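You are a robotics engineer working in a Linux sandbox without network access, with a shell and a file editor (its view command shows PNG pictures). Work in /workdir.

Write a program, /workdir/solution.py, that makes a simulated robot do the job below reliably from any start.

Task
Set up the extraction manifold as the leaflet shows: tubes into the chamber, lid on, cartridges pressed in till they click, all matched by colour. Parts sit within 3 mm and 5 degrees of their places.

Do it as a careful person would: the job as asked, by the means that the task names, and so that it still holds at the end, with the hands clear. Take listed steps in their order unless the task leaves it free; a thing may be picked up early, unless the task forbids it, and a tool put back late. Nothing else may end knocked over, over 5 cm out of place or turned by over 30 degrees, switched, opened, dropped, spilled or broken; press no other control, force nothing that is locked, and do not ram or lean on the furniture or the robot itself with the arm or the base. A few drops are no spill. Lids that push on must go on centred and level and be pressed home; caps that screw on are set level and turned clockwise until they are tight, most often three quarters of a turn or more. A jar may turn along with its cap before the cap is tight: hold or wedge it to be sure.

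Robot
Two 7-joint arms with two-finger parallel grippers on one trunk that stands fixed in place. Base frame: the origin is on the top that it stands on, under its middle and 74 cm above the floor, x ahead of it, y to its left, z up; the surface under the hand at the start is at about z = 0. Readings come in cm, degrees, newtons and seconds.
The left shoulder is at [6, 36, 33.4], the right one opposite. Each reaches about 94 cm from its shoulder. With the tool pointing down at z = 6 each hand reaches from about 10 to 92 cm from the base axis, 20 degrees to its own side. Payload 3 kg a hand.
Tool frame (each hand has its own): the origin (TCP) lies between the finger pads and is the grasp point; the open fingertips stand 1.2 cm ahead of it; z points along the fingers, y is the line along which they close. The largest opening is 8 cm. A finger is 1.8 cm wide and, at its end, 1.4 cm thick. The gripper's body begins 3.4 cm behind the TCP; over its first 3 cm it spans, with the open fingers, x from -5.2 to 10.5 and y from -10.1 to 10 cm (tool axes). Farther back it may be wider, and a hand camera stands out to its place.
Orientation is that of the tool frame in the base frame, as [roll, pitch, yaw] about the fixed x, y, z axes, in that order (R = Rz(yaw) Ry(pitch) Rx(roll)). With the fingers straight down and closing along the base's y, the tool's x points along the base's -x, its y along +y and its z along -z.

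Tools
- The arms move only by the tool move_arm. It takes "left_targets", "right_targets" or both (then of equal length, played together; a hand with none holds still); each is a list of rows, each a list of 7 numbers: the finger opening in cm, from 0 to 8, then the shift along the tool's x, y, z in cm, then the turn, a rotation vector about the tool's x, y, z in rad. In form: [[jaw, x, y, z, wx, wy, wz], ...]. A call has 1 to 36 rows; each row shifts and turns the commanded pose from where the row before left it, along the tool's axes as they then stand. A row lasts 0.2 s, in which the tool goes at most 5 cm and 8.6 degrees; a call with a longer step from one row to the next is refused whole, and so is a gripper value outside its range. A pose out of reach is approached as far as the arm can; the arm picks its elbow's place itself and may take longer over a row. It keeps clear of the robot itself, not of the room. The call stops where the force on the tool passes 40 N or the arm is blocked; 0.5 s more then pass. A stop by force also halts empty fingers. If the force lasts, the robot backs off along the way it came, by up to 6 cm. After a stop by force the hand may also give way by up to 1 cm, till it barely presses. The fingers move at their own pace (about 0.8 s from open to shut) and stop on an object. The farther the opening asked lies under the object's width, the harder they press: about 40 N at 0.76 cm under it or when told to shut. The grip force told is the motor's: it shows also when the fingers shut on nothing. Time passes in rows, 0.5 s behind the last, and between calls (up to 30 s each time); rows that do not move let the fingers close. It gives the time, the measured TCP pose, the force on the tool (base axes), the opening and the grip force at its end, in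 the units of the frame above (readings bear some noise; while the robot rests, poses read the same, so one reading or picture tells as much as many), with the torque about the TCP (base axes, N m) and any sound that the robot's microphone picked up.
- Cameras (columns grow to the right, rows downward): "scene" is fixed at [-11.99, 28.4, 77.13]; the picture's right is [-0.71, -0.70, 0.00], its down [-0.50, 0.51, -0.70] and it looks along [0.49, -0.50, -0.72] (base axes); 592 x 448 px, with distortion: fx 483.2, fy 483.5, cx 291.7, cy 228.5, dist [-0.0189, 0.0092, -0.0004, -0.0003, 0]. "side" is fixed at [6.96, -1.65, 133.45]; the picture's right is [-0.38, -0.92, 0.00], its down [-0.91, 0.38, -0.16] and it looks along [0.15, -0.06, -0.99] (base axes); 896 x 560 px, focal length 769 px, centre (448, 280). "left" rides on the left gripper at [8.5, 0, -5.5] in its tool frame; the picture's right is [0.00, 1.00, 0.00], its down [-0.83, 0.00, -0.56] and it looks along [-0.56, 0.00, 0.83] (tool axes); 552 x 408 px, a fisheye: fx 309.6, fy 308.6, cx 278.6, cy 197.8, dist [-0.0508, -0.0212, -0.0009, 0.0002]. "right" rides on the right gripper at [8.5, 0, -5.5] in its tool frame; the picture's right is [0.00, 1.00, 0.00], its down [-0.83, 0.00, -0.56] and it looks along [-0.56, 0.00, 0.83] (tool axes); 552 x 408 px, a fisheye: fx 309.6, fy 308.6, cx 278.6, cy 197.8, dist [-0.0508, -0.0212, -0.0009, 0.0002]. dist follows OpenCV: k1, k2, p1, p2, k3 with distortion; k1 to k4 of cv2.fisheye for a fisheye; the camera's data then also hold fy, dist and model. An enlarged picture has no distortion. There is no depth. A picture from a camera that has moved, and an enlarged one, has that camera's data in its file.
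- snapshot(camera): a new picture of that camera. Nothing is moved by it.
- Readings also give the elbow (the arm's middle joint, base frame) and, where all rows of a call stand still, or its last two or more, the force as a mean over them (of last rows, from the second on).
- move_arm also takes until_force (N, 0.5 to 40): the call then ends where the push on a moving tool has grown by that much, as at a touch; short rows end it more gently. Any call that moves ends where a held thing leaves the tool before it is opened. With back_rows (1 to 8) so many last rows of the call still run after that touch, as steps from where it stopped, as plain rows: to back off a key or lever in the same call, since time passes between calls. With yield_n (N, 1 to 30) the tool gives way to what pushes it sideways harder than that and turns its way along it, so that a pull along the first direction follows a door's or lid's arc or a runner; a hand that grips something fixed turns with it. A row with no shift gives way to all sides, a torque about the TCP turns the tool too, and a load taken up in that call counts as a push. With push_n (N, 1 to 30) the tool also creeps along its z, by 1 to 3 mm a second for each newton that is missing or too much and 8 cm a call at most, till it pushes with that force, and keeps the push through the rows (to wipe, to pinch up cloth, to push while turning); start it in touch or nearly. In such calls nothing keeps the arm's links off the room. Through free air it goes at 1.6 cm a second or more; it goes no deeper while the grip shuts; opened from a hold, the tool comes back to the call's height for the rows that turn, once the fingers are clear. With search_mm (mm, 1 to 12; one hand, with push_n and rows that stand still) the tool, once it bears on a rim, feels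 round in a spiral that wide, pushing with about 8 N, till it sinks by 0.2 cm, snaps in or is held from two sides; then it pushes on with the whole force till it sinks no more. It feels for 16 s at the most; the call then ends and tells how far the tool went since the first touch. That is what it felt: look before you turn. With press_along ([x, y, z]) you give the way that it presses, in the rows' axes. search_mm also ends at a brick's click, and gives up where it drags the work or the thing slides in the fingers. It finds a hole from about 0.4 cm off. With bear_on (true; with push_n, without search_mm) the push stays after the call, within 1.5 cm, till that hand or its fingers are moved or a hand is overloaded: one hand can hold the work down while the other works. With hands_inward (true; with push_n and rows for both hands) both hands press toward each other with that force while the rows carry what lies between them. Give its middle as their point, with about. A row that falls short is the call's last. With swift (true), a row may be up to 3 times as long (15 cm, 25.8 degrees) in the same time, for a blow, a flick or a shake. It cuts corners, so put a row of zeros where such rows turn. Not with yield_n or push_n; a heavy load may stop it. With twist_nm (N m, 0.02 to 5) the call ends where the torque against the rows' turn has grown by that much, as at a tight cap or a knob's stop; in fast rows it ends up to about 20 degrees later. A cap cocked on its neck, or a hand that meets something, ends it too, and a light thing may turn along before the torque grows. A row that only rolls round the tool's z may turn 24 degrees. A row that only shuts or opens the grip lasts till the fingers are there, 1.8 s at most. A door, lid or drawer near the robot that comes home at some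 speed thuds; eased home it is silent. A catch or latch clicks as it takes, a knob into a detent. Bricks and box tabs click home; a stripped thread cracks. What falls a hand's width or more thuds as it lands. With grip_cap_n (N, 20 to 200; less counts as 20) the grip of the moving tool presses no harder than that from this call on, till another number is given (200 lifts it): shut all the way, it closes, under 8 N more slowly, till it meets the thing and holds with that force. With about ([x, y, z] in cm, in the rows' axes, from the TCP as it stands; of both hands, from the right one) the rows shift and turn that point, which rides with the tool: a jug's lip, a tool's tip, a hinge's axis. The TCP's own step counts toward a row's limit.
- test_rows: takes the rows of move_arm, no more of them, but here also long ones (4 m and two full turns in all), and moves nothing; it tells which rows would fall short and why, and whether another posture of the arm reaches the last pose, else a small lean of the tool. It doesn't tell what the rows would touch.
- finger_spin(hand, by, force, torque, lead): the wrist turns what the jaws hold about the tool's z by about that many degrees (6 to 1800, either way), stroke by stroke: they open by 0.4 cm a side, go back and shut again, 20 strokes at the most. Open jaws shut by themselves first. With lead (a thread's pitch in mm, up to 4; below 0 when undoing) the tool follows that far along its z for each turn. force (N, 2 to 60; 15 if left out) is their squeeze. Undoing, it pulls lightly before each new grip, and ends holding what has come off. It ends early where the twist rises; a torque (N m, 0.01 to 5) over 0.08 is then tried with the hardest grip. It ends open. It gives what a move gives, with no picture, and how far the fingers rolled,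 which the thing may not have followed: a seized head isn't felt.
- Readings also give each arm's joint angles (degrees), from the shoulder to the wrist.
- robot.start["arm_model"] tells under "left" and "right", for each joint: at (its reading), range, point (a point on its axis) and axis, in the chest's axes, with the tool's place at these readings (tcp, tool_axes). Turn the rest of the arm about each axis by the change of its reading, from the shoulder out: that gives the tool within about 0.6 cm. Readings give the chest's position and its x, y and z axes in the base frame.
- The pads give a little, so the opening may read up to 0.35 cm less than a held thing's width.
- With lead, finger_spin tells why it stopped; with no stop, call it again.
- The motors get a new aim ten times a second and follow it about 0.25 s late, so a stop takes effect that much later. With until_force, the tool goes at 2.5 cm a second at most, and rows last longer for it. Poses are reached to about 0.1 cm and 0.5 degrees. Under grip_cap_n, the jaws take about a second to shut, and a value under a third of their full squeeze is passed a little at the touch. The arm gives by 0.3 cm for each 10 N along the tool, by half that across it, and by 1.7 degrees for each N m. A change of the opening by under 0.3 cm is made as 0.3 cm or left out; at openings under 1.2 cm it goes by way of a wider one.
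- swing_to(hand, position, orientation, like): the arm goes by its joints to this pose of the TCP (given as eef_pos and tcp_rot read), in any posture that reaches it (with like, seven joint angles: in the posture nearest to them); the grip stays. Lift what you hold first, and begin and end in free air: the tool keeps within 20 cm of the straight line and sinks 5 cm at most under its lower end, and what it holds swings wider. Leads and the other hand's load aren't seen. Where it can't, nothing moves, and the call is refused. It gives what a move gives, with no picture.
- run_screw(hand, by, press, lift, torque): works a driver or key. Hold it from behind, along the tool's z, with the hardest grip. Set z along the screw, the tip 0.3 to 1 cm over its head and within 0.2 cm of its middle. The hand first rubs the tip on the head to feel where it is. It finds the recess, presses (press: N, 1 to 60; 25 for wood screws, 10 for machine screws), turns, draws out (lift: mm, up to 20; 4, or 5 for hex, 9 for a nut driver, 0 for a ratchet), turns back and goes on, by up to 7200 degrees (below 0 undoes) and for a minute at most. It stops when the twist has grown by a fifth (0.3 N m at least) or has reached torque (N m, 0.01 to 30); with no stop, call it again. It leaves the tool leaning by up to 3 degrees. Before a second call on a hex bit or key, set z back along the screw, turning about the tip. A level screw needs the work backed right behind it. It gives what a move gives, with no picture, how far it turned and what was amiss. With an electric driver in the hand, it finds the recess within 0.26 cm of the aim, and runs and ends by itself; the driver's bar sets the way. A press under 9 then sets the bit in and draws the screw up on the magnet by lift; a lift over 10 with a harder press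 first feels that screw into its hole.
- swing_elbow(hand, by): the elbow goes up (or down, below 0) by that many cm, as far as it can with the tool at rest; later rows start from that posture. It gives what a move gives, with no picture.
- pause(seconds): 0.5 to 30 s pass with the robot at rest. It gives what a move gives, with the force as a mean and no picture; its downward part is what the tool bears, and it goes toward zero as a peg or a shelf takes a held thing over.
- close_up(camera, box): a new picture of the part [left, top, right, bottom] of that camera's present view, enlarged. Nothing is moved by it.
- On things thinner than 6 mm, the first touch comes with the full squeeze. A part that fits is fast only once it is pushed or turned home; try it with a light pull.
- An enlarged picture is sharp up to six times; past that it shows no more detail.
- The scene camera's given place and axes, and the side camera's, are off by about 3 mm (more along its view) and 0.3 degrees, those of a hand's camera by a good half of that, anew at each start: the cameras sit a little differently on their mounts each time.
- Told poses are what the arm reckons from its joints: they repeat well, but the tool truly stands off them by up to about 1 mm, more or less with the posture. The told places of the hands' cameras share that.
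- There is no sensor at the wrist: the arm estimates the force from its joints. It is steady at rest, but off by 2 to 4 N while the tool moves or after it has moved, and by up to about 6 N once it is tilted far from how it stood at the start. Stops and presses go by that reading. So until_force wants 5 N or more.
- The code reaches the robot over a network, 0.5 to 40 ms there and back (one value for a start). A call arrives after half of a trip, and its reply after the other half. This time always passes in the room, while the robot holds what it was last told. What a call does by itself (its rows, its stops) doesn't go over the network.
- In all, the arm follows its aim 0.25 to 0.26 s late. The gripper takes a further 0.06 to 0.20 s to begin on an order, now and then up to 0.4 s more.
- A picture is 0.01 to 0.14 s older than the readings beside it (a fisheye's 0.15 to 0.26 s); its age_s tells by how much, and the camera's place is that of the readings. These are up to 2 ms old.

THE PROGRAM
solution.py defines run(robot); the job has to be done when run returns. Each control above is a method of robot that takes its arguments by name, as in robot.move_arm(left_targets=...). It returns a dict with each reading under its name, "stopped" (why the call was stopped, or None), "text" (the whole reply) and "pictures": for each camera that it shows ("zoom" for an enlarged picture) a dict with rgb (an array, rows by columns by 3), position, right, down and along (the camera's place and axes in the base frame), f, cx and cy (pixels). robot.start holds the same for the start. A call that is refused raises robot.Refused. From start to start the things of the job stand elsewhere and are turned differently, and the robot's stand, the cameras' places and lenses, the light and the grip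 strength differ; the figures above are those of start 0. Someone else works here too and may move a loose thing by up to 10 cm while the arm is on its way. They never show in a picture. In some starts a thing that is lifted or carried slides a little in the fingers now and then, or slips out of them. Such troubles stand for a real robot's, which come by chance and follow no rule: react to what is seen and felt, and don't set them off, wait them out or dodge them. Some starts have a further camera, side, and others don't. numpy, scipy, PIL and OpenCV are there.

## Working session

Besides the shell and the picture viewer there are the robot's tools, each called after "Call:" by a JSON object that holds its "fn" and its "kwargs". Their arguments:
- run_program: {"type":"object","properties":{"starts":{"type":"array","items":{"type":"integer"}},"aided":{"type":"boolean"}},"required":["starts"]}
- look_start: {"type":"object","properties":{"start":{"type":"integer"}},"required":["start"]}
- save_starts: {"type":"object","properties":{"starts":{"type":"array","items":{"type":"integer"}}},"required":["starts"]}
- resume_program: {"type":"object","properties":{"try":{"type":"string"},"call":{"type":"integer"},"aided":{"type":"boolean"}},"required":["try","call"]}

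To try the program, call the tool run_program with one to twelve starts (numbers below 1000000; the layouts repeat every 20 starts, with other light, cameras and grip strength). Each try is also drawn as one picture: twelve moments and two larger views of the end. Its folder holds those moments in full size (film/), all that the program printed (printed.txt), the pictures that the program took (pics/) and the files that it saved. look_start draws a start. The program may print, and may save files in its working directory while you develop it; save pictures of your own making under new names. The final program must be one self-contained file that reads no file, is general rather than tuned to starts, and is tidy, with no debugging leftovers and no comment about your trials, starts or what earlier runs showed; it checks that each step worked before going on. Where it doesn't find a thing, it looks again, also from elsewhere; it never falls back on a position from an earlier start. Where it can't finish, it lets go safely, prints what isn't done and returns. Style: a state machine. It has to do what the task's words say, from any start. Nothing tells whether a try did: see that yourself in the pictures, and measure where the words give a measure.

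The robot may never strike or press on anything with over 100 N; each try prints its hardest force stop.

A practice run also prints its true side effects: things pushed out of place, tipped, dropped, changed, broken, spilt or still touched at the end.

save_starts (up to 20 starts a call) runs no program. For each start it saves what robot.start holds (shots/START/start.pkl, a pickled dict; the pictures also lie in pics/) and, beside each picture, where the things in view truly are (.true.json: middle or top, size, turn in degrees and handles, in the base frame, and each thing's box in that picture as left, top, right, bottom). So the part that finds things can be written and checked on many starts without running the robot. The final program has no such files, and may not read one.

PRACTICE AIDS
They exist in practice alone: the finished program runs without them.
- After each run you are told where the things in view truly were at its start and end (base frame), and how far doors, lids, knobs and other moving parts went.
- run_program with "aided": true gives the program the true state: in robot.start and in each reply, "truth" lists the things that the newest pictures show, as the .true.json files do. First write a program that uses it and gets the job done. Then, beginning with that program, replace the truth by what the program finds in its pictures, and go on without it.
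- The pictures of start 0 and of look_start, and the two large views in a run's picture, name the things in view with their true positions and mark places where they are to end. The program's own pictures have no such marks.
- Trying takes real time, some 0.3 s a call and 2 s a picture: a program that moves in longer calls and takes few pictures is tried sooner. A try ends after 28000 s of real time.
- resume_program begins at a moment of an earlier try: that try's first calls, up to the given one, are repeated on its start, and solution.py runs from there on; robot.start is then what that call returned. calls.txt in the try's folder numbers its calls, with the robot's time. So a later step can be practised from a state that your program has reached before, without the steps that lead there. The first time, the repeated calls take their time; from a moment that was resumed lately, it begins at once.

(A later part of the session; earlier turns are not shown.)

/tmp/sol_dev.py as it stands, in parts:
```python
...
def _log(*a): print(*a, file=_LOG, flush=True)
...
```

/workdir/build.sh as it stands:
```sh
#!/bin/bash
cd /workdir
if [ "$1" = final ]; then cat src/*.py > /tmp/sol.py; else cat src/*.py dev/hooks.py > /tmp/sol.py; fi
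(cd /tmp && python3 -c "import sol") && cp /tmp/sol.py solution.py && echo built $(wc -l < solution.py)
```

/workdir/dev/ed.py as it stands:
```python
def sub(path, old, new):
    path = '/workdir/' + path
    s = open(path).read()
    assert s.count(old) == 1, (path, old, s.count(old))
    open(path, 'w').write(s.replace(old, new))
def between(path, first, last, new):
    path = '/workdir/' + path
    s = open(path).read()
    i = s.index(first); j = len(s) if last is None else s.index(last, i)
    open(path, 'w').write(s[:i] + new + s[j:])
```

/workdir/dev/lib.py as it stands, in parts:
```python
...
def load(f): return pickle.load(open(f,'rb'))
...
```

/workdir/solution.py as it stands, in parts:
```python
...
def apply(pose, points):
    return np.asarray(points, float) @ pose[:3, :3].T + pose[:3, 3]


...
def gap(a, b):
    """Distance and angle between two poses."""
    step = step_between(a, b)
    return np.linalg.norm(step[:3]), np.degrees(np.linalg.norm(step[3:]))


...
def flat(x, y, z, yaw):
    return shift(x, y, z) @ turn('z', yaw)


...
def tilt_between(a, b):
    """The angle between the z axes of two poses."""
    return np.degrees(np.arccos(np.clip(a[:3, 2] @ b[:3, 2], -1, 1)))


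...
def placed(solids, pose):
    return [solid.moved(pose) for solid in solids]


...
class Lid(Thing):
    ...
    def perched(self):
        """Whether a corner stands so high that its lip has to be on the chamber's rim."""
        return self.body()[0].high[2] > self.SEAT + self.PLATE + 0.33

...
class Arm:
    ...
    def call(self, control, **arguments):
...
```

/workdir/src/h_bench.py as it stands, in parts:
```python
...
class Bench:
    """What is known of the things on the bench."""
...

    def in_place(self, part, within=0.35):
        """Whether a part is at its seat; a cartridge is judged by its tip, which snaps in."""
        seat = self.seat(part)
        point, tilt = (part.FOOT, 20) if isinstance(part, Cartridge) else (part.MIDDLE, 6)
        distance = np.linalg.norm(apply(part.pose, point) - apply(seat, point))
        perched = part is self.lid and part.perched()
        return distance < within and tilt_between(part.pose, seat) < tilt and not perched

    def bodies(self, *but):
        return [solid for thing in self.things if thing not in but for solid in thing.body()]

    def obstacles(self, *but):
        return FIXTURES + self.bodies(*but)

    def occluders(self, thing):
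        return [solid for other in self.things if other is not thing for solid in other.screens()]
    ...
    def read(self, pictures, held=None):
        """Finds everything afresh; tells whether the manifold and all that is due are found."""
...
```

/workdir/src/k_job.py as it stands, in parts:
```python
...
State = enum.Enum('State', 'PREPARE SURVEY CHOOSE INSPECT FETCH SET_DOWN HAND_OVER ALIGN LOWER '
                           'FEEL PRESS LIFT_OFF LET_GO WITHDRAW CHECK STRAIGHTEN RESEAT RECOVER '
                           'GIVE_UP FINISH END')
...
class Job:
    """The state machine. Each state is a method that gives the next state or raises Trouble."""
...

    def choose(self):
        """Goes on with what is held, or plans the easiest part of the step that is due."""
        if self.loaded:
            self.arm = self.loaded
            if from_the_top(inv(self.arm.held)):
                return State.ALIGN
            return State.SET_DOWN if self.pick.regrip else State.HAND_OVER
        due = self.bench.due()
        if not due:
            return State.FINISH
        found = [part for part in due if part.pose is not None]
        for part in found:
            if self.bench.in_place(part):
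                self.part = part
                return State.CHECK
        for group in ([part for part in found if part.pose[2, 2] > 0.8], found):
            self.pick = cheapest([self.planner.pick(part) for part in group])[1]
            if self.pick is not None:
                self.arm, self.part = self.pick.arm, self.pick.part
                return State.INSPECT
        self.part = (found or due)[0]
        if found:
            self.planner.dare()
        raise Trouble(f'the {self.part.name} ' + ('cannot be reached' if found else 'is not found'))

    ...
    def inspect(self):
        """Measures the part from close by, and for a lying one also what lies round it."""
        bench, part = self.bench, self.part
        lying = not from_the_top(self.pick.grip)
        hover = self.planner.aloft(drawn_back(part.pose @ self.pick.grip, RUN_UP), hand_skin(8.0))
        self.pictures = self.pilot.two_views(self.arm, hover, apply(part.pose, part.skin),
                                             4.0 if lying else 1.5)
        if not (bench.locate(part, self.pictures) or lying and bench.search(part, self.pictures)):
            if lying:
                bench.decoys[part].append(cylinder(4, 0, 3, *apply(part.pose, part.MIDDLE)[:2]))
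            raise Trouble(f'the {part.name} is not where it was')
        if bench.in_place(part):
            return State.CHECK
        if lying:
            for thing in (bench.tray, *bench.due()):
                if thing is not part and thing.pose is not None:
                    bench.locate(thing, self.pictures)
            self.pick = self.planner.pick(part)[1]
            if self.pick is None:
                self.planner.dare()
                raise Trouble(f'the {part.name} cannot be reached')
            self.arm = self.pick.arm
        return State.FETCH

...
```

```bash
cd /workdir && for r in 042_start166 028_start102 021_start19; do echo $r; grep -E "^  read|^     (lid|chamber)|TROUBLE|== CHECK" runs/$r/log.txt | cut -c1-100 | sed -n 1,40p | grep -v "CHECK.*tube"; done
```

```text
042_start166
  read [12, 15, 18, 21, 29, 32, 35, 38] 141s
     chamber [31.25 -2.52 -0.16|z -0.002 0.005 1.00|yaw 124.3]
     lid [24.02 -25.70 0.62|z 0.007 -0.000 1.00|yaw -88.3]
!! TROUBLE fetch the yellow tube slipped out of the fingers
  read [63, 66, 69, 72, 78, 81, 84, 87] 39s
     chamber [31.26 -2.47 -0.11|z 0.000 -0.000 1.00|yaw 124.2]
     lid [24.12 -25.71 0.63|z -0.002 0.001 1.00|yaw -88.1]
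== CHECK lid #258 real 597
== CHECK blue cartridge #304 real 668
== CHECK green cartridge #375 real 844
!! TROUBLE hand_over the red cartridge is not seen in the other hand
  read [418, 421, 424, 427] 5s
     chamber [31.23 -2.38 -0.04|z 0.001 0.000 1.00|yaw 124.3]
     lid [31.26 -2.36 9.01|z 0.000 -0.000 1.00|yaw 124.4]
== CHECK red cartridge #472 real 1070
!! TROUBLE choose the yellow cartridge is not found
  read [485, 488, 491, 494, 500, 503, 506, 509] 7s
     chamber [31.23 -2.38 -0.04|z 0.001 0.000 1.00|yaw 124.3]
     lid [31.23 -2.54 8.87|z 0.001 -0.002 1.00|yaw 124.0]
!! TROUBLE fetch the yellow cartridge slipped out of the fingers
  read [532, 535, 538, 541, 547, 550, 553, 556] 7s
     chamber [31.23 -2.38 -0.04|z 0.001 0.000 1.00|yaw 124.3]
     lid [31.25 -2.50 8.94|z -0.000 -0.002 1.00|yaw 124.1]
== CHECK yellow cartridge #615 real 1299
028_start102
  read [9, 12, 15, 18, 25, 28, 31, 34] 81s
     chamber [31.29 1.19 0.24|z 0.000 0.003 1.00|yaw -152.6]
     lid [24.31 -29.32 1.01|z 0.014 -0.003 1.00|yaw 81.2]
== CHECK lid #213 real 444
== CHECK green cartridge #254 real 520
== CHECK yellow cartridge #295 real 593
!! TROUBLE hand_over the blue cartridge slipped out of the fingers
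  read [327, 330, 333, 336, 340, 343, 346, 349] 8s
     chamber [31.30 1.34 0.00|z 0.000 0.000 1.00|yaw -152.5]
     lid [31.30 1.34 9.11|z -0.001 -0.001 1.00|yaw -152.5]
== CHECK red cartridge #401 real 814
!! TROUBLE fetch the left hand touched something on its way
  read [430, 433, 436, 439, 443, 446, 449, 452] 6s
     chamber [31.34 1.22 0.00|z 0.000 0.000 1.00|yaw -152.6]
     lid [31.34 1.22 9.17|z -0.000 0.000 1.00|yaw -152.6]
== CHECK blue cartridge #530 real 1076
021_start19
  read [9, 12, 15, 18, 25, 28, 31, 34] 93s
     chamber [26.01 5.37 0.02|z 0.002 -0.001 1.00|yaw -31.6]
     lid [22.45 -19.67 0.87|z 0.001 -0.002 1.00|yaw -94.9]
== CHECK lid #207 real 415
== CHECK green cartridge #240 real 473
== CHECK yellow cartridge #274 real 528
== CHECK red cartridge #324 real 654
!! TROUBLE inspect the blue cartridge cannot be reached
  read [342, 345, 348, 351, 355, 358, 361, 364] 10s
     chamber [26.06 5.44 0.00|z 0.000 0.000 1.00|yaw -32.2]
     lid [26.06 5.44 9.02|z 0.001 -0.001 1.00|yaw -32.2]
!! TROUBLE inspect the blue cartridge cannot be reached
  read [376, 379, 382, 385, 389, 392, 395, 398] 8s
     chamber [26.01 5.37 0.00|z 0.000 0.000 1.00|yaw -31.8]
     lid [26.01 5.37 9.05|z -0.001 0.000 1.00|yaw -31.8]
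!! TROUBLE fetch the blue cartridge slipped out of the fingers
  read [470, 473, 476, 479, 483, 486, 489, 492] 7s
     chamber [25.96 5.42 0.00|z 0.000 0.000 1.00|yaw -31.8]
     lid [25.96 5.42 9.04|z 0.000 0.000 1.00|yaw -31.8]
== CHECK blue cartridge #543 real 1108
```

```bash
cd /workdir && cat > /tmp/e.py <<'EOF'
exec(open('dev/ed.py').read())
between('src/h_bench.py', "    def in_place(self", "    def bodies(self", '''    def in_place(self, part, within=0.35):
        """Whether a part is at its seat.

        A cartridge is judged by its tip, which snaps in. The lid hides the chamber, so it is
        judged mainly by its height: it only sinks where its lip fits.
        """
        seat = self.seat(part)
        if part is self.lid:
            distance, angle = gap(part.pose, seat)
            return distance < 1.0 and angle < 6 and not part.perched()
        point, tilt = (part.FOOT, 20) if isinstance(part, Cartridge) else (part.MIDDLE, 6)
        distance = np.linalg.norm(apply(part.pose, point) - apply(seat, point))
        return distance < within and tilt_between(part.pose, seat) < tilt

''')
K='src/k_job.py'
sub(K, """    def choose(self):
""", """    def only_to_check(self, part):
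        \"\"\"Whether a part seems to be in; where checks keep failing, it is put in anew.\"\"\"
        return self.bench.in_place(part) and self.setbacks[part] % 4 != 3

    def choose(self):
""")
sub(K, """            if self.bench.in_place(part):
                self.part = part""", """            if self.only_to_check(part):
                self.part = part""")
sub(K, """        if bench.in_place(part):
            return State.CHECK""", """        if self.only_to_check(part):
            return State.CHECK""")
EOF
python3 /tmp/e.py && ./build.sh && cat > dev/x_217.py <<'EOF'

def run(robot):
    import pickle
    old = pickle.load(open('/workdir/shots/0/start.pkl', 'rb'))
    robot.start.setdefault('pictures', {})
    for h in ('left', 'right'):
        robot.start['pictures'][h] = robot.snapshot(camera=h)['pictures'][h]
    if 'arm_model' not in robot.start: robot.start['arm_model'] = old['arm_model']
    job = Job(robot); b = job.bench
    b.chamber.pose = flat(29.07, -3.34, 0, 21.2)
    for p in b.tubes:
        p.pose = b.seat(p); b.done.add(p); b.placed.add(p)
    b.placed.add(b.lid)
    job.part = b.lid; job.setbacks[b.lid] = SET
    due = Bench.due
    Bench.due = lambda self: [] if len(self.done) > 5 else due(self)
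    job.run()
EOF
(cat solution.py dev/x_217.py; echo "SET = 1") > /tmp/s.py && mv /tmp/s.py solution.py && python3 -c "import ast;ast.parse(open('solution.py').read())" && echo ok
```

```text
built 2122
ok
```

Call:
{"fn": "resume_program", "kwargs": {"try": "052_start217", "call": 211}}

```text
start 217: the program ran to its end; ended at 489 s after 102 calls; force stops 0; side effects: none; picture: runs/053_start217/film.png
truly, at the start (base frame, cm): manifold chamber middle [30.7, -2.7, 4.8], turned 21.0 degrees; collection tube middle [28.0, 29.0, 4.6], turned -67.0 degrees; collection tube middle [29.7, 25.0, 4.6], turned -67.0 degrees; collection tube middle [31.5, 20.9, 4.6], turned -67.0 degrees; collection tube middle [33.2, 16.9, 4.6], turned -67.0 degrees; manifold lid middle [27.2, -27.5, 2.6], turned -87.0 degrees; extraction cartridge middle [33.6, -20.5, 4.7], turned -87.0 degrees; extraction cartridge middle [33.8, -24.9, 4.7], turned -87.0 degrees; extraction cartridge middle [34.1, -29.3, 4.7], turned -87.0 degrees; extraction cartridge middle [34.7, -37.3, 1.6], turned -103.0 degrees; manifold leaflet middle [60.0, 3.4, 13.3], turned -85.0 degrees; cartridge holder middle [28.8, -27.4, 1.0], turned -87.0 degrees; collection tube holder middle [30.6, 23.0, 1.7], turned -67.0 degrees; label tape roll middle [64.0, 44.0, 1.0], turned -90.0 degrees; lens wipe box middle [64.0, -56.0, 3.5], turned -97.0 degrees
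truly, at the end (base frame, cm): manifold chamber middle [30.7, -2.7, 4.8], turned 21.0 degrees; collection tube middle [30.9, -2.6, 4.8], turned -56.0 degrees; collection tube middle [23.5, -5.5, 4.8], turned -46.0 degrees; collection tube middle [34.7, -1.2, 4.8], turned -120.0 degrees; collection tube middle [27.2, -4.0, 4.8], turned -60.0 degrees; manifold lid middle [29.1, -3.3, 10.8], turned 21.0 degrees; extraction cartridge middle [34.7, -1.2, 15.4], turned -77.0 degrees; extraction cartridge middle [33.8, -24.9, 4.7], turned -87.0 degrees; extraction cartridge middle [34.1, -29.3, 4.7], turned -87.0 degrees; extraction cartridge middle [34.5, -37.3, 1.6], turned -149.0 degrees
Not done: green cartridge, yellow cartridge, red cartridge.
```

```bash
cd /workdir && cat > dev/drop2.py <<'EOF'

# ---- DEV: let parts go late, over the manifold, to try the recovery
_PLANS = [
    {('lower', Tube): 1, ('lower', Lid): 1, ('feel', Cartridge): 1},
    {('vantage', Tube): 1, ('vantage', Lid): 1, ('press', Cartridge): 1},
    {('vantage', Tube): 2, ('vantage', Cartridge): 1},
    {('lower', Tube): 3, ('vantage', Lid): 1, ('feel', Cartridge): 2},
]
def _maybe(job, where):
    if 'plan' not in _D:
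        k = int(os.getcwd().split('start')[-1].split('/')[0]) if 'start' in os.getcwd() else int(abs(job.arms[0].robot.start['pictures']['left']['f']) * 1000)
        _D['plan'] = dict(_PLANS[k % 4]); _log('PLAN', k % 4)
    key = where, type(job.part)
    if key in _D['plan']:
        _D['plan'][key] -= 1
        if _D['plan'][key] == 0:
            arm = job.arm; _log('  DROP', where, job.part.name)
            arm.opening = 0.0
            arm.call('move_arm', **{arm.hand + '_targets': [[float(arm.width + 1.0)] + [0.0] * 6] * 4 + [[float(arm.width + 1.0), 0, 0, -1.0, 0, 0, 0]] * 3 + [[0.0] * 7] * 3})
def _pre(name):
    f = getattr(Job, name)
    def g(self):
        _maybe(self, name); return f(self)
    setattr(Job, name, g)
for _n in ('lower', 'feel', 'press'): _pre(_n)
_sight = Job.sight
def _hsight(self, within):
    if within == 1.0: _maybe(self, 'vantage')
    return _sight(self, within)
Job.sight = _hsight
EOF
./build.sh && cat dev/drop2.py >> solution.py && python3 -c "import ast;ast.parse(open('solution.py').read())"
```

```text
built 2122
```

Call:
{"fn": "run_program", "kwargs": {"starts": [240,241,242,243,244,245,246,247], "aided": true}}

```text
start 240: the program ran to its end; ended at 891 s after 535 calls; force stops 0; side effects: none; picture: runs/054_start240/film.png
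truly, at the start (base frame, cm): manifold chamber middle [34.9, -14.6, 4.8], turned -1.0 degrees; collection tube middle [27.5, 15.6, 4.6], turned -65.0 degrees; collection tube middle [29.4, 11.6, 4.6], turned -65.0 degrees; collection tube middle [31.2, 7.6, 4.6], turned -65.0 degrees; collection tube middle [33.1, 3.7, 4.6], turned -65.0 degrees; manifold lid middle [28.7, -32.7, 2.6], turned -109.0 degrees; extraction cartridge middle [37.2, -28.7, 4.7], turned -109.0 degrees; extraction cartridge middle [35.8, -32.8, 4.7], turned -109.0 degrees; extraction cartridge middle [34.4, -37.0, 4.7], turned -109.0 degrees; extraction cartridge middle [33.0, -41.1, 4.7], turned -109.0 degrees; manifold leaflet middle [58.9, -12.5, 13.3], turned -93.0 degrees; lens wipe box middle [64.0, -61.0, 3.5], turned -97.0 degrees; cartridge holder middle [30.2, -33.2, 1.0], turned -109.0 degrees; collection tube holder middle [30.3, 9.6, 1.7], turned -65.0 degrees
truly, at the end (base frame, cm): manifold chamber middle [34.9, -14.7, 4.8], turned -1.0 degrees; collection tube middle [35.1, -14.7, 4.8], turned 130.0 degrees; collection tube middle [27.1, -14.6, 4.8], turned -21.0 degrees; collection tube middle [39.1, -14.7, 4.8], turned 11.0 degrees; collection tube middle [31.2, -14.6, 4.8], turned -72.0 degrees; manifold lid middle [33.1, -14.6, 10.8], turned -1.0 degrees; extraction cartridge middle [39.1, -14.7, 15.4], turned -108.0 degrees; extraction cartridge middle [35.1, -14.6, 15.4], turned -159.0 degrees; extraction cartridge middle [31.1, -14.6, 15.4], turned -97.0 degrees; extraction cartridge middle [27.1, -14.5, 15.4], turned -68.0 degrees
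lower: the yellow tube slipped out of the fingers
lower: the lid slipped out of the fingers
feel: the blue cartridge slipped out of the fingers
The manifold is set up.

start 241: the program ran to its end; ended at 954 s after 521 calls; force stops 0; side effects: none; picture: runs/054_start241/film.png
truly, at the start (base frame, cm): manifold chamber middle [28.7, 9.1, 4.8], turned 60.0 degrees; collection tube middle [35.4, 41.7, 4.6], turned -94.0 degrees; collection tube middle [35.1, 37.3, 4.6], turned -94.0 degrees; collection tube middle [34.8, 32.9, 4.6], turned -94.0 degrees; collection tube middle [34.5, 28.5, 4.6], turned -94.0 degrees; manifold lid middle [27.9, -18.9, 2.6], turned -87.0 degrees; extraction cartridge middle [34.4, -11.9, 4.7], turned -87.0 degrees; extraction cartridge middle [34.6, -16.3, 4.7], turned -87.0 degrees; extraction cartridge middle [34.8, -20.7, 4.7], turned -87.0 degrees; extraction cartridge middle [35.1, -25.1, 4.7], turned -87.0 degrees; manifold leaflet middle [57.8, 12.1, 13.3], turned -101.0 degrees; collection tube holder middle [34.9, 35.1, 1.7], turned -94.0 degrees; label tape roll middle [64.0, 59.0, 1.0], turned -90.0 degrees; lens wipe box middle [64.0, -41.0, 3.5], turned -97.0 degrees; cartridge holder middle [29.5, -18.8, 1.0], turned -87.0 degrees
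truly, at the end (base frame, cm): manifold chamber middle [28.7, 9.1, 4.8], turned 60.0 degrees; collection tube middle [28.8, 9.3, 4.8], turned -153.0 degrees; collection tube middle [24.7, 2.4, 4.8], turned -34.0 degrees; collection tube middle [30.9, 12.8, 4.8], turned -79.0 degrees; collection tube middle [26.8, 5.8, 4.8], turned -36.0 degrees; manifold lid middle [27.8, 7.5, 10.8], turned 60.0 degrees; extraction cartridge middle [30.9, 12.7, 15.4], turned -53.0 degrees; extraction cartridge middle [28.8, 9.2, 15.4], turned -67.0 degrees; extraction cartridge middle [26.9, 5.8, 15.4], turned -7.0 degrees; extraction cartridge middle [24.8, 2.3, 15.4], turned -68.0 degrees
align: the yellow tube slipped out of the fingers
align: the lid slipped out of the fingers
press: the green cartridge slipped out of the fingers
The manifold is set up.

start 242: the program ran to its end; ended at 1037 s after 560 calls; force stops 0; side effects: none; picture: runs/054_start242/film.png
truly, at the start (base frame, cm): manifold chamber middle [29.7, 0.4, 4.8], turned -153.0 degrees; collection tube middle [32.7, 33.0, 4.6], turned -100.0 degrees; collection tube middle [31.9, 28.7, 4.6], turned -100.0 degrees; collection tube middle [31.2, 24.3, 4.6], turned -100.0 degrees; collection tube middle [30.4, 20.0, 4.6], turned -100.0 degrees; manifold lid middle [24.2, -29.4, 2.6], turned 81.0 degrees; extraction cartridge middle [31.9, -14.9, 1.4], turned -175.0 degrees; extraction cartridge middle [32.0, -23.4, 4.7], turned -91.0 degrees; extraction cartridge middle [31.9, -27.8, 4.7], turned -91.0 degrees; extraction cartridge middle [32.8, -33.8, 1.6], turned 103.0 degrees; manifold leaflet middle [55.4, 7.7, 13.3], turned -89.0 degrees; collection tube holder middle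 [31.6, 26.5, 1.7], turned -100.0 degrees; lens wipe box middle [59.0, -51.0, 3.5], turned -97.0 degrees; label tape roll middle [59.0, 49.0, 1.0], turned -90.0 degrees; cartridge holder middle [26.8, -25.5, 1.0], turned -91.0 degrees
truly, at the end (base frame, cm): manifold chamber middle [29.7, 0.4, 4.8], turned -153.0 degrees; collection tube middle [29.5, 0.3, 4.8], turned -74.0 degrees; collection tube middle [36.6, 3.9, 4.8], turned -73.0 degrees; collection tube middle [25.9, -1.5, 4.8], turned -106.0 degrees; collection tube middle [33.0, 2.1, 4.8], turned -72.0 degrees; manifold lid middle [31.2, 1.2, 10.8], turned -153.0 degrees; extraction cartridge middle [25.9, -1.6, 15.4], turned 124.0 degrees; extraction cartridge middle [29.4, 0.2, 15.4], turned 153.0 degrees; extraction cartridge middle [33.0, 2.1, 15.4], turned -174.0 degrees; extraction cartridge middle [36.6, 3.9, 15.4], turned -176.0 degrees
align: the green tube slipped out of the fingers
inspect: the green tube is not where it was
align: the green cartridge slipped out of the fingers
The manifold is set up.

start 243: the program ran to its end; ended at 1138 s after 615 calls; force stops 0; side effects: none; picture: runs/054_start243/film.png
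truly, at the start (base frame, cm): manifold chamber middle [25.6, 4.9, 4.8], turned -151.0 degrees; collection tube middle [25.1, 36.1, 4.6], turned -75.0 degrees; collection tube middle [26.2, 31.8, 4.6], turned -75.0 degrees; collection tube middle [27.4, 27.6, 4.6], turned -75.0 degrees; collection tube middle [28.6, 23.4, 4.6], turned -75.0 degrees; manifold lid middle [22.8, -21.9, 2.6], turned -86.0 degrees; extraction cartridge middle [29.4, -8.4, 0.9], turned 85.0 degrees; extraction cartridge middle [29.5, -19.2, 4.7], turned -86.0 degrees; extraction cartridge middle [29.8, -23.6, 4.7], turned -86.0 degrees; extraction cartridge middle [31.7, -30.2, 1.6], turned -95.0 degrees; manifold leaflet middle [54.2, 16.3, 13.3], turned -81.0 degrees; collection tube holder middle [26.8, 29.7, 1.7], turned -75.0 degrees; cartridge holder middle [24.4, -21.8, 1.0], turned -86.0 degrees; lens wipe box middle [59.0, -46.0, 3.5], turned -97.0 degrees; label tape roll middle [59.0, 54.0, 1.0], turned -90.0 degrees
truly, at the end (base frame, cm): manifold chamber middle [25.6, 4.9, 4.8], turned -151.0 degrees; collection tube middle [25.3, 4.8, 4.8], turned -76.0 degrees; collection tube middle [32.4, 8.7, 4.8], turned -76.0 degrees; collection tube middle [21.9, 2.9, 4.8], turned -130.0 degrees; collection tube middle [28.9, 6.7, 4.8], turned -46.0 degrees; manifold lid middle [27.2, 5.7, 10.8], turned -151.0 degrees; extraction cartridge middle [21.9, 2.9, 15.4], turned -53.0 degrees; extraction cartridge middle [25.4, 4.8, 15.4], turned -84.0 degrees; extraction cartridge middle [28.9, 6.7, 15.4], turned -75.0 degrees; extraction cartridge middle [32.4, 8.6, 15.4], turned -174.0 degrees
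lower: the blue tube slipped out of the fingers
align: the lid slipped out of the fingers
feel: the yellow cartridge slipped out of the fingers
The manifold is set up.

start 244: the program ran to its end; ended at 1253 s after 655 calls; force stops 0; side effects: none; picture: runs/054_start244/film.png
truly, at the start (base frame, cm): manifold chamber middle [26.5, -7.4, 4.8], turned 135.0 degrees; collection tube middle [23.6, 28.3, 4.6], turned -83.0 degrees; collection tube middle [24.1, 24.0, 4.6], turned -83.0 degrees; collection tube middle [24.6, 19.6, 4.6], turned -83.0 degrees; collection tube middle [25.1, 15.2, 4.6], turned -83.0 degrees; manifold lid middle [23.0, -31.0, 2.6], turned -83.0 degrees; extraction cartridge middle [28.9, -23.5, 4.7], turned -82.0 degrees; extraction cartridge middle [29.4, -27.9, 4.7], turned -82.0 degrees; extraction cartridge middle [30.8, -34.7, 1.8], turned 97.0 degrees; extraction cartridge middle [31.7, -37.9, 1.6], turned -25.0 degrees; manifold leaflet middle [53.1, -10.0, 13.3], turned -82.0 degrees; cartridge holder middle [24.6, -30.8, 1.0], turned -82.0 degrees; lens wipe box middle [59.0, -56.0, 3.5], turned -97.0 degrees
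truly, at the end (base frame, cm): manifold chamber middle [26.5, -7.4, 4.8], turned 135.0 degrees; collection tube middle [26.4, -7.2, 4.8], turned 22.0 degrees; collection tube middle [32.1, -12.9, 4.8], turned -145.0 degrees; collection tube middle [23.5, -4.4, 4.8], turned -8.0 degrees; collection tube middle [29.2, -10.0, 4.8], turned -98.0 degrees; manifold lid middle [27.8, -8.7, 10.8], turned 135.0 degrees; extraction cartridge middle [23.5, -4.4, 15.4], turned 144.0 degrees; extraction cartridge middle [26.4, -7.3, 15.4], turned -81.0 degrees; extraction cartridge middle [29.2, -10.1, 15.4], turned -168.0 degrees; extraction cartridge middle [32.0, -12.9, 15.4], turned 156.0 degrees
lower: the yellow tube slipped out of the fingers
lower: the lid slipped out of the fingers
feel: the blue cartridge slipped out of the fingers
The manifold is set up.

start 245: the program ran to its end; ended at 931 s after 526 calls; force stops 0; side effects: none; picture: runs/054_start245/film.png
truly, at the start (base frame, cm): manifold chamber middle [28.9, 5.8, 4.8], turned 158.0 degrees; collection tube middle [29.4, 36.1, 4.6], turned -91.0 degrees; collection tube middle [29.3, 31.7, 4.6], turned -91.0 degrees; collection tube middle [29.2, 27.3, 4.6], turned -91.0 degrees; collection tube middle [29.0, 22.9, 4.6], turned -91.0 degrees; manifold lid middle [28.9, -15.0, 2.6], turned -98.0 degrees; extraction cartridge middle [36.5, -9.3, 4.7], turned -98.0 degrees; extraction cartridge middle [36.0, -13.7, 4.7], turned -98.0 degrees; extraction cartridge middle [35.4, -18.0, 4.7], turned -98.0 degrees; extraction cartridge middle [34.5, -27.5, 1.2], turned -126.0 degrees; manifold leaflet middle [56.7, -1.5, 13.3], turned -85.0 degrees; collection tube holder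 middle [29.2, 29.5, 1.7], turned -91.0 degrees; cartridge holder middle [30.5, -15.2, 1.0], turned -98.0 degrees
truly, at the end (base frame, cm): manifold chamber middle [28.9, 5.9, 4.8], turned 158.0 degrees; collection tube middle [28.7, 6.0, 4.8], turned -98.0 degrees; collection tube middle [36.1, 3.0, 4.8], turned -113.0 degrees; collection tube middle [25.0, 7.4, 4.8], turned -158.0 degrees; collection tube middle [32.4, 4.4, 4.8], turned -84.0 degrees; manifold lid middle [30.5, 5.2, 10.8], turned 158.0 degrees; extraction cartridge middle [24.9, 7.4, 15.4], turned -106.0 degrees; extraction cartridge middle [28.6, 5.9, 15.4], turned -33.0 degrees; extraction cartridge middle [32.3, 4.4, 15.4], turned -151.0 degrees; extraction cartridge middle [36.0, 2.9, 15.4], turned 100.0 degrees
align: the yellow tube slipped out of the fingers
align: the lid slipped out of the fingers
press: the yellow cartridge slipped out of the fingers
The manifold is set up.

start 246: the program ran to its end; ended at 2439 s after 1111 calls; force stops 0; side effects: none; picture: runs/054_start246/film.png
truly, at the start (base frame, cm): manifold chamber middle [30.2, -1.0, 4.8], turned 124.0 degrees; collection tube middle [29.8, 32.2, 4.6], turned -77.0 degrees; collection tube middle [30.8, 27.9, 4.6], turned -77.0 degrees; collection tube middle [31.8, 23.6, 4.6], turned -77.0 degrees; collection tube middle [32.7, 19.3, 4.6], turned -77.0 degrees; manifold lid middle [24.0, -25.6, 2.6], turned -88.0 degrees; extraction cartridge middle [31.3, -18.9, 4.7], turned -90.0 degrees; extraction cartridge middle [33.7, -21.6, 1.4], turned -63.0 degrees; extraction cartridge middle [34.5, -28.5, 1.2], turned -25.0 degrees; extraction cartridge middle [32.2, -37.0, 1.2],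 turned -121.0 degrees; manifold leaflet middle [53.1, 5.7, 13.3], turned -87.0 degrees; cartridge holder middle [26.1, -25.5, 1.0], turned -90.0 degrees; label tape roll middle [59.0, 49.0, 1.0], turned -90.0 degrees; lens wipe box middle [59.0, -51.0, 3.5], turned -97.0 degrees; collection tube holder middle [31.3, 25.7, 1.7], turned -77.0 degrees
truly, at the end (base frame, cm): manifold chamber middle [30.2, -1.0, 4.8], turned 124.0 degrees; collection tube middle [30.1, -0.7, 4.8], turned -90.0 degrees; collection tube middle [34.6, -7.4, 4.8], turned -133.0 degrees; collection tube middle [27.8, 2.6, 4.8], turned -13.0 degrees; collection tube middle [32.3, -4.1, 4.8], turned -88.0 degrees; manifold lid middle [52.6, 42.4, 1.8], turned -61.0 degrees; extraction cartridge middle [40.2, 1.3, 0.9], turned -158.0 degrees; extraction cartridge middle [53.6, 40.9, 6.4], turned -157.0 degrees; extraction cartridge middle [51.6, 44.3, 6.5], turned -80.0 degrees; extraction cartridge middle [49.7, 47.8, 6.4], turned 77.0 degrees
align: the green tube slipped out of the fingers
inspect: the green tube is not where it was
align: the blue cartridge slipped out of the fingers
choose: the blue cartridge cannot be reached
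choose: the blue cartridge cannot be reached
choose: the blue cartridge cannot be reached
fetch: the left hand touched something on its way
fetch: the left hand touched something on its way
survey: the chamber is not found
survey: the chamber is not found
survey: the chamber is not found
survey: the chamber is not found
survey: the chamber is not found
Not done: blue cartridge.

start 247: the program ran to its end; ended at 2889 s after 1340 calls; force stops 0; side effects: none; picture: runs/054_start247/film.png
truly, at the start (base frame, cm): manifold chamber middle [25.7, -0.6, 4.8], turned -155.0 degrees; collection tube middle [31.8, 33.1, 4.6], turned -119.0 degrees; collection tube middle [29.7, 29.3, 4.6], turned -119.0 degrees; collection tube middle [27.6, 25.4, 4.6], turned -119.0 degrees; collection tube middle [25.4, 21.6, 4.6], turned -119.0 degrees; manifold lid middle [22.7, -26.0, 2.6], turned -73.0 degrees; extraction cartridge middle [27.3, -17.7, 4.7], turned -73.0 degrees; extraction cartridge middle [28.6, -21.9, 4.7], turned -73.0 degrees; extraction cartridge middle [31.7, -28.8, 1.6], turned -87.0 degrees; extraction cartridge middle [31.1, -30.3, 4.7], turned -73.0 degrees; label tape roll middle [59.0, 49.0, 1.0], turned -90.0 degrees; manifold leaflet middle [54.0, -3.4, 13.3], turned -90.0 degrees; lens wipe box middle [59.0, -51.0, 3.5], turned -97.0 degrees; collection tube holder middle [28.6, 27.4, 1.7], turned -119.0 degrees
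truly, at the end (base frame, cm): manifold chamber middle [25.8, -0.6, 4.8], turned -155.0 degrees; collection tube middle [25.5, -0.7, 4.8], turned -169.0 degrees; collection tube middle [32.7, 2.7, 4.8], turned -93.0 degrees; collection tube middle [21.9, -2.4, 4.8], turned -103.0 degrees; collection tube middle [29.1, 1.0, 4.8], turned 176.0 degrees; manifold lid middle [27.3, 0.2, 10.8], turned -155.0 degrees; extraction cartridge middle [21.9, -2.3, 15.4], turned -88.0 degrees; extraction cartridge middle [25.5, -0.6, 15.4], turned -88.0 degrees; extraction cartridge middle [29.1, 1.1, 15.4], turned 138.0 degrees; extraction cartridge middle [29.3, 4.8, 11.3], turned -65.0 degrees
lower: the blue tube slipped out of the fingers
align: the lid slipped out of the fingers
feel: the red cartridge slipped out of the fingers
choose: the red cartridge is not found
choose: the red cartridge is not found
choose: the red cartridge is not found
choose: the red cartridge is not found
choose: the red cartridge is not found
choose: the red cartridge is not found
choose: the red cartridge is not found
choose: the red cartridge is not found
choose: the red cartridge is not found
choose: the red cartridge is not found
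Not done: red cartridge.
```

```bash
cd /workdir; n=$(grep -n "TROUBLE fetch the left hand touched" runs/054_start246/log.txt | head -1 | cut -d: -f1); sed -n "$((n-22)),$((n+6))p" runs/054_start246/log.txt | cut -c1-200 | grep -v "  fit"; echo ......;  n=$(grep -n "TROUBLE fetch the left hand touched" runs/054_start246/log.txt | tail -1 | cut -d: -f1); sed -n "$((n-22)),$((n+9))p" runs/054_start246/log.txt | cut -c1-200 | grep -v "  fit"
```

```text
     red cartridge [34.48 -7.39 18.94|z 0.000 -0.000 1.00|yaw 124.1]
== CHOOSE blue cartridge #625 real 1632
  pick blue cartridge left tilt -18 depth 3.6 open 8.0 regrip True [40.06 1.19 1.74|z 0.182 -0.000 -0.98|yaw -162.1]
== INSPECT blue cartridge #625 real 1638
   #626 t1258 l  n17  [37.72  5.92 24.27] F [1.0, -0.8, 1.3] w 8.0 q[8,-18,39,152,7,35,58]  
  POSTURE want [ 41. -15.   4. 151. -11.  36.  71.] got [  8. -18.  39. 152.   7.  35.  58.] [37.75 5.95 24.38|z 0.182 -0.000 -0.98|yaw -162.1] off 0.1/1
   #629 t1260 l  n3  [40.82 -3.58 24.85] F [-0.1, 1.1, 0.8] w 8.0   
  POSTURE want [ 31.  -0.  19. 134. -12.  40.  77.] got [  2.   0.  48. 134. -12.  41.  77.] [40.74 -3.58 24.93|z 0.182 -0.000 -0.98|yaw -162.1] off 0.1/1
  pick blue cartridge left tilt -18 depth 3.6 open 8.0 regrip True [40.10 1.22 1.72|z 0.180 0.003 -0.98|yaw -163.0]
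== FETCH blue cartridge #631 real 1656
   #632 t1269 l  n2  [39.55  1.1  22.71] F [0.4, 0.3, 1.1] w 8.0   
  POSTURE want [ 41.  -5.   6. 143. -13.  35.  74.] got [  2.  -7.  46. 143.  -6.  35.  69.] [39.64 1.21 22.65|z 0.180 0.003 -0.98|yaw -163.0] off 0.2/0
   #634 t1272 l  n36 {'until_force': 9} [39.69  1.07 15.77] F [-0.5, -0.8, 3.3] w 8.0  stopped in row 16 (left hand): the force on the tool changed by as much as was asked; the commanded pose now l 
   #635 t1274 l  n2  [39.6   1.18 17.25] F [0.7, 0.6, -1.3] w 8.0   
!! TROUBLE fetch the left hand touched something on its way
== RECOVER blue cartridge #635 real 1664
   #636 t1275 l  n4  [38.94  1.13 20.76] F [1.9, 0.1, -1.1] w 8.0   
   #637 t1276 l  n2  [38.9   1.09 22.54] F [-0.5, -0.6, -0.8] w 8.0   
   #638 t1281 l  n24  [40.83 52.9  64.3 ] F [0.8, 1.4, -0.9] w 8.0 q[-15,-30,-8,105,-3,95,3]  
  POSTURE want [ 19. -36. -26. 104. -18.  98.  17.] got [-15. -30.  -8. 105.  -3.  95.   3.] [40.77 52.73 64.30|z 0.175 0.062 -0.98|yaw -154.7] off 0.2/0
   #639 t1283 l swing_to n0 {'hand': 'left', 'position': [40.77121294131291, 52.72681828568045, 64.30287503381149], 'orientation': [-178.9628619121481, 10.648021520105063, -154.74399891662415], 'like'
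......
     red cartridge [34.45 -7.37 19.03|z -0.000 0.000 1.00|yaw 124.1]
== CHOOSE blue cartridge #667 real 1715
  pick blue cartridge right tilt -18 depth 3.6 open 8.0 regrip True [40.37 1.29 1.80|z -0.143 -0.125 -0.98|yaw -163.7]
== INSPECT blue cartridge #667 real 1721
   #668 t1351 l  n26  [40.78 52.59 64.48] F [-0.9, -0.9, -0.6] w 8.0 q[-21,-30,-3,104,-1,95,1]  
  POSTURE want [ 19. -36. -26. 104. -18.  98.  17.] got [-21. -30.  -3. 104.  -1.  95.   1.] [40.77 52.73 64.30|z 0.175 0.062 -0.98|yaw -154.7] off 0.2/0
   #669 t1352 l swing_to n0 {'hand': 'left', 'position': [40.77121294131291, 52.72681828568045, 64.30287503381149], 'orientation': [-178.9628619121481, 10.648021520105063, -154.74399891662415], 'like'
   #670 t1358 r  n24  [39.43  6.5  24.21] F [0.1, 0.2, 0.3] w 8.0 q[46,11,5,117,1,64,34]  
   #673 t1360 r  n3  [42.51 -2.91 25.2 ] F [-1.1, 2.2, 0.0] w 8.0   
  pick blue cartridge left tilt 135 depth 3.6 open 8.0 regrip True [39.91 1.18 1.73|z 0.346 0.037 -0.94|yaw 17.9]
== FETCH blue cartridge #675 real 1746
   #676 t1372 r  n21  [ 40.76 -52.9   64.14] F [-1.3, 2.3, -0.3] w 8.0 q[18,-36,-26,104,-18,98,16]  
   #677 t1379 l  n36  [38.86  1.12 22.78] F [0.1, 0.8, 0.7] w 8.0 q[62,-6,-13,146,-34,33,-86]  
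   #679 t1386 l  n36 {'until_force': 9} [39.12  1.09  9.41] F [1.1, 1.1, 0.7] w 8.0  stopped in row 30 (left hand): the force on the tool changed by as much as was asked; the commanded pose now l 
   #680 t1387 l  n2  [39.01  1.04 10.92] F [-0.1, 0.2, -0.1] w 8.0   
!! TROUBLE fetch the left hand touched something on its way
== RECOVER blue cartridge #680 real 1762
   #681 t1388 l  n4  [37.82  0.95 14.12] F [0.3, 1.8, -2.6] w 8.0   
   #682 t1390 l  n6  [37.83  0.93 22.87] F [1.0, -0.2, -2.7] w 8.0   
   #683 t1397 l  n34  [40.9  52.7  64.31] F [-0.9, -0.3, -1.1] w 8.0 q[18,-36,-26,104,-18,98,17]  thud, thud
== SURVEY blue cartridge #683 real 1777
   #684 t1402 r  n24  [ 40.98 -45.91  37.95] F [0.1, 0.1, 1.3] w 8.0 q[48,-58,-48,142,-39,86,-90]  
   #685 t1404 r swing_elbow n0 {'hand': 'right', 'by': 9.099293357146188} [ 40.95 -45.98  38.02] F [-0.8, 2.6, -0.1] w 8.0 q[5,-37,-18,145,-11,71,-116]  
   #688 t1407 r  n8  [ 41.07 -25.93  37.9 ] F [-0.2, 1.4, -1.2] w 8.0 q[16,-35,0,145,0,70,-94]  
   #691 t1410 r  n8  [40.97 -5.94 37.93] F [-1.1, 2.8, 0.8] w 8.0 q[25,-17,15,130,4,68,-73]  
```

```bash
cd /workdir && cat src/f_search.py
```

```text
# --------------------------------------------------------------------------- finding things

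def spots(pictures, colour, height, solids, radius=0.0):
    """Places at this height where the pictures agree on a patch that no solid explains.

    With a radius, the patch is taken to be on the near side of an upright cylinder.
    """
    seen = []
    for picture in pictures:
        patches = picture.patches(colour)
        patches = patches[picture.shows(picture.on_level(patches, 0), solids)]
        points = picture.on_level(patches, height)
        seen.append(points + 0.8 * radius * unit((points - picture.eye) * [1, 1, 0]))
    points = np.vstack(seen)
    points = points[(np.abs(points[:, :2] - [30, 0]) < [27, 65]).all(1)]
    views, votes, pull = np.zeros(len(points)), np.zeros(len(points)), np.zeros_like(points)
    for picture, own in zip(pictures, seen):
        views += picture.shows(picture.on_level(picture.project(points), 0), solids)
        if len(own) and len(points):
            misses = own[np.linalg.norm(own - points[:, None], axis=2).argmin(1)] - points
            vote = np.maximum(0, 1 - (misses ** 2).sum(1) / 1.8)
            votes += vote
            pull += vote[:, None] * misses
    found = []
    for i in np.argsort(-votes):
        point = points[i] + pull[i] / votes[i]
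        agreed = views[i] < 3 or votes[i] > 1.4
        if agreed and all(np.linalg.norm(point - other) > 0.6 for other in found):
            found.append(point)
    return found


def row_guesses(pictures, foot, height, solids):
    """Poses for a thing at height 'foot' that bears the four colours in a row."""
    found = {colour: spots(pictures, colour, foot + height, solids) for colour in COLOURS}
    for a, b in itertools.combinations(COLOURS, 2):
        for p, q in itertools.product(found[a], found[b]):
            axis = unit(p - q)
            if abs(np.linalg.norm(p - q) - (PLACES[a] - PLACES[b])) < 0.7:
                x, y, _ = (p + q - axis * (PLACES[a] + PLACES[b])) / 2
                yield flat(x, y, foot, np.degrees(np.arctan2(axis[1], axis[0])))


def rod_guesses(pictures, rod, solids):
    """Poses for a tube or cartridge that stands in its holder or lies."""
    band = np.mean(rod.BAND)
    for point in spots(pictures, rod.colour, rod.STORED + band, solids, rod.RADIUS):
        yield shift(*point[:2], rod.STORED)
    for height in (1.0, 1.9):
        for point in spots(pictures, rod.colour, height, solids):
            lying = [flat(*point, yaw) @ turn('y', 90) @ shift(0, 0, -band)
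                     for yaw in range(0, 180, 15)]
            pose = max(lying, key=lambda pose: contrast(rod, pose, pictures))
            yield pose
            yield from rod.mistakable(pose)


def settled_fit(thing, guess, pictures, solids):
    guess, slack = thing.settle(guess)
    pose, share, hits = fit(thing, guess, pictures, slack, solids)
    if share > 0.6 * thing.SHARE and gap(guess, pose)[0] > 0.25:
        return fit(thing, pose, pictures, slack, solids)
    return pose, share, hits


def twin_share(rod, pose, pictures, solids):
    """How well a cartridge would fit where a tube is thought to be, or the other way round."""
    twin = (Cartridge if isinstance(rod, Tube) else Tube)(rod.name, rod.colour)
    guess = pose @ shift(0, 0, rod.MIDDLE[2] - twin.MIDDLE[2])
    if pose[2, 2] > 0.9 and abs(pose[2, 3] - rod.STORED) < 1:
        guess = shift(*pose[:2, 3], rod.STORED)
    return max(settled_fit(twin, guess, pictures, solids)[1]
               for guess in [guess, *twin.mistakable(guess)])


def best_fit(thing, guesses, pictures, solids, taken=(), doubt=0.0):
    """Fits the most promising guesses; gives the best pose, or None where none agrees."""
    tried, fits = [], []

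    def attempt(guess):
        pose, share, hits = settled_fit(thing, guess, pictures, solids)
        good = (thing.agrees(pose, share - doubt, hits, pictures)
                and clearance(apply(pose, thing.MIDDLE), taken) > 0)
        if good and isinstance(thing, Rod) and len(pictures) > 1:
            good = share > twin_share(thing, pose, pictures, solids)
        fits.append((good, share ** 2 * hits, pose))

    for guess in sorted(guesses, key=lambda pose: -contrast(thing, pose, pictures)):
        gaps = [gap(guess, other) for other in tried]
        if len(tried) < thing.GUESSES and all(d > 0.6 or a > 4 for d, a in gaps):
            tried.append(guess)
            attempt(guess)
    for _, _, pose in sorted(fits, key=lambda found: found[:2])[-3:]:
        for other in thing.mistakable(pose):
            attempt(other)
    good, _, pose = max(fits, key=lambda found: found[:2], default=(False, 0, None))
    return pose if good else None


def board_guesses(pictures, board, taken):
    """Poses at which the pictures show a slate-blue border of the board's size."""
    cell, corner = 0.4, np.array([0.0, -70.0])
    grid = np.stack(np.meshgrid(np.arange(160), np.arange(350), indexing='ij'), -1) * cell + corner
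    points = np.dstack([grid, np.full(grid.shape[:2], board.TOP)])
    votes, views = np.zeros((2, *grid.shape[:2]), np.float32)
    for picture in pictures:
        shown = picture.shows(points.reshape(-1, 3)).reshape(votes.shape)
        red, green, blue = cv2.split(picture.colour_at(points))
        bluish = np.clip((blue - red - 3) / (0.12 * blue + 1), 0, 1)
        votes += shown * bluish * (abs(red + blue - 2 * green) < 15)
        views += shown
    slate = votes / np.maximum(views, 1.5)
    for solid in taken:
        slate[solid.distance(points) < 0.5] = 0
    patch = (np.indices((71, 71, 1)).transpose(1, 2, 3, 0)[:, :, 0] - [35, 35, 0]) * cell
    for yaw in range(0, 180, 5):
        beyond = (np.abs(apply(turn('z', -yaw), patch)[..., :2]) - board.HALF).max(-1)
        border = np.where(np.abs(beyond) < 1.2, -np.sign(beyond), 0).astype(np.float32)
        match = cv2.filter2D(slate, -1, border / (border > 0).sum())
        peaks = (match == cv2.dilate(match, np.ones((31, 31)))) & (match > 0.15)
        yield from (flat(x, y, 0, yaw) for x, y in grid[peaks])


def landmarks(pictures):
    """Points above the bench that two pictures both show, from the texture round them."""
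    sift, matcher = cv2.SIFT_create(1500), cv2.BFMatcher(crossCheck=True)
    marked = [(p, *sift.detectAndCompute(np.uint8(np.clip(p.rgb.mean(2), 0, 255)), None))
              for p in pictures]
    found = [np.zeros((0, 3))]
    for (a, keys_a, looks_a), (b, keys_b, looks_b) in itertools.combinations(marked, 2):
        if keys_a and keys_b and np.linalg.norm(b.eye - a.eye) > 3:
            pairs = matcher.match(looks_a, looks_b)
            u = a.rays(np.array([keys_a[m.queryIdx].pt for m in pairs]))
            v = b.rays(np.array([keys_b[m.trainIdx].pt for m in pairs]))
            normal = np.cross(u, v)
            depth = (np.cross(b.eye - a.eye, v) * normal).sum(1) / ((normal ** 2).sum(1) + 1e-9)
            points = a.eye + depth[:, None] * u
            meet = np.abs(unit(normal) @ (b.eye - a.eye)) < 0.15
            found.append(points[meet & (points[:, 2] > 1) & (points[:, 2] < 27)])
    return np.vstack(found)


def find_leaflet(leaflet, pictures):
    """Finds the leaflet as the leaning plane with the most landmarks, and then its sides."""
    points = landmarks(pictures)
    points = points[(points[:, 0] > 25) & (points[:, 0] < 80)]
    most, half = 15, leaflet.WIDTH / 2
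    for yaw in range(-50, 51) if len(points) else ():
        local = apply(turn('z', -yaw), points)
        foot = local[:, 0] - local[:, 2] * np.tan(np.radians(leaflet.LEAN))
        near = np.abs(foot[:, None] - foot) < 0.3
        on_it = near[near.sum(1).argmax()]
        if on_it.sum() > most:
            most, middle = on_it.sum(), np.median(local[on_it, 1])
            leaflet.pose = turn('z', yaw) @ shift(np.median(foot[on_it]), middle, 0)
            leaflet.span(*np.percentile(local[on_it, 1] - middle, [1, 99]))
    if most > 15:
        guesses = [leaflet.pose @ shift(0, y, 0) for y in np.arange(-half, half, 0.25)]
        if (pose := best_fit(leaflet, guesses, pictures, ())) is not None:
            leaflet.pose = pose
            leaflet.span(-half, half)
```

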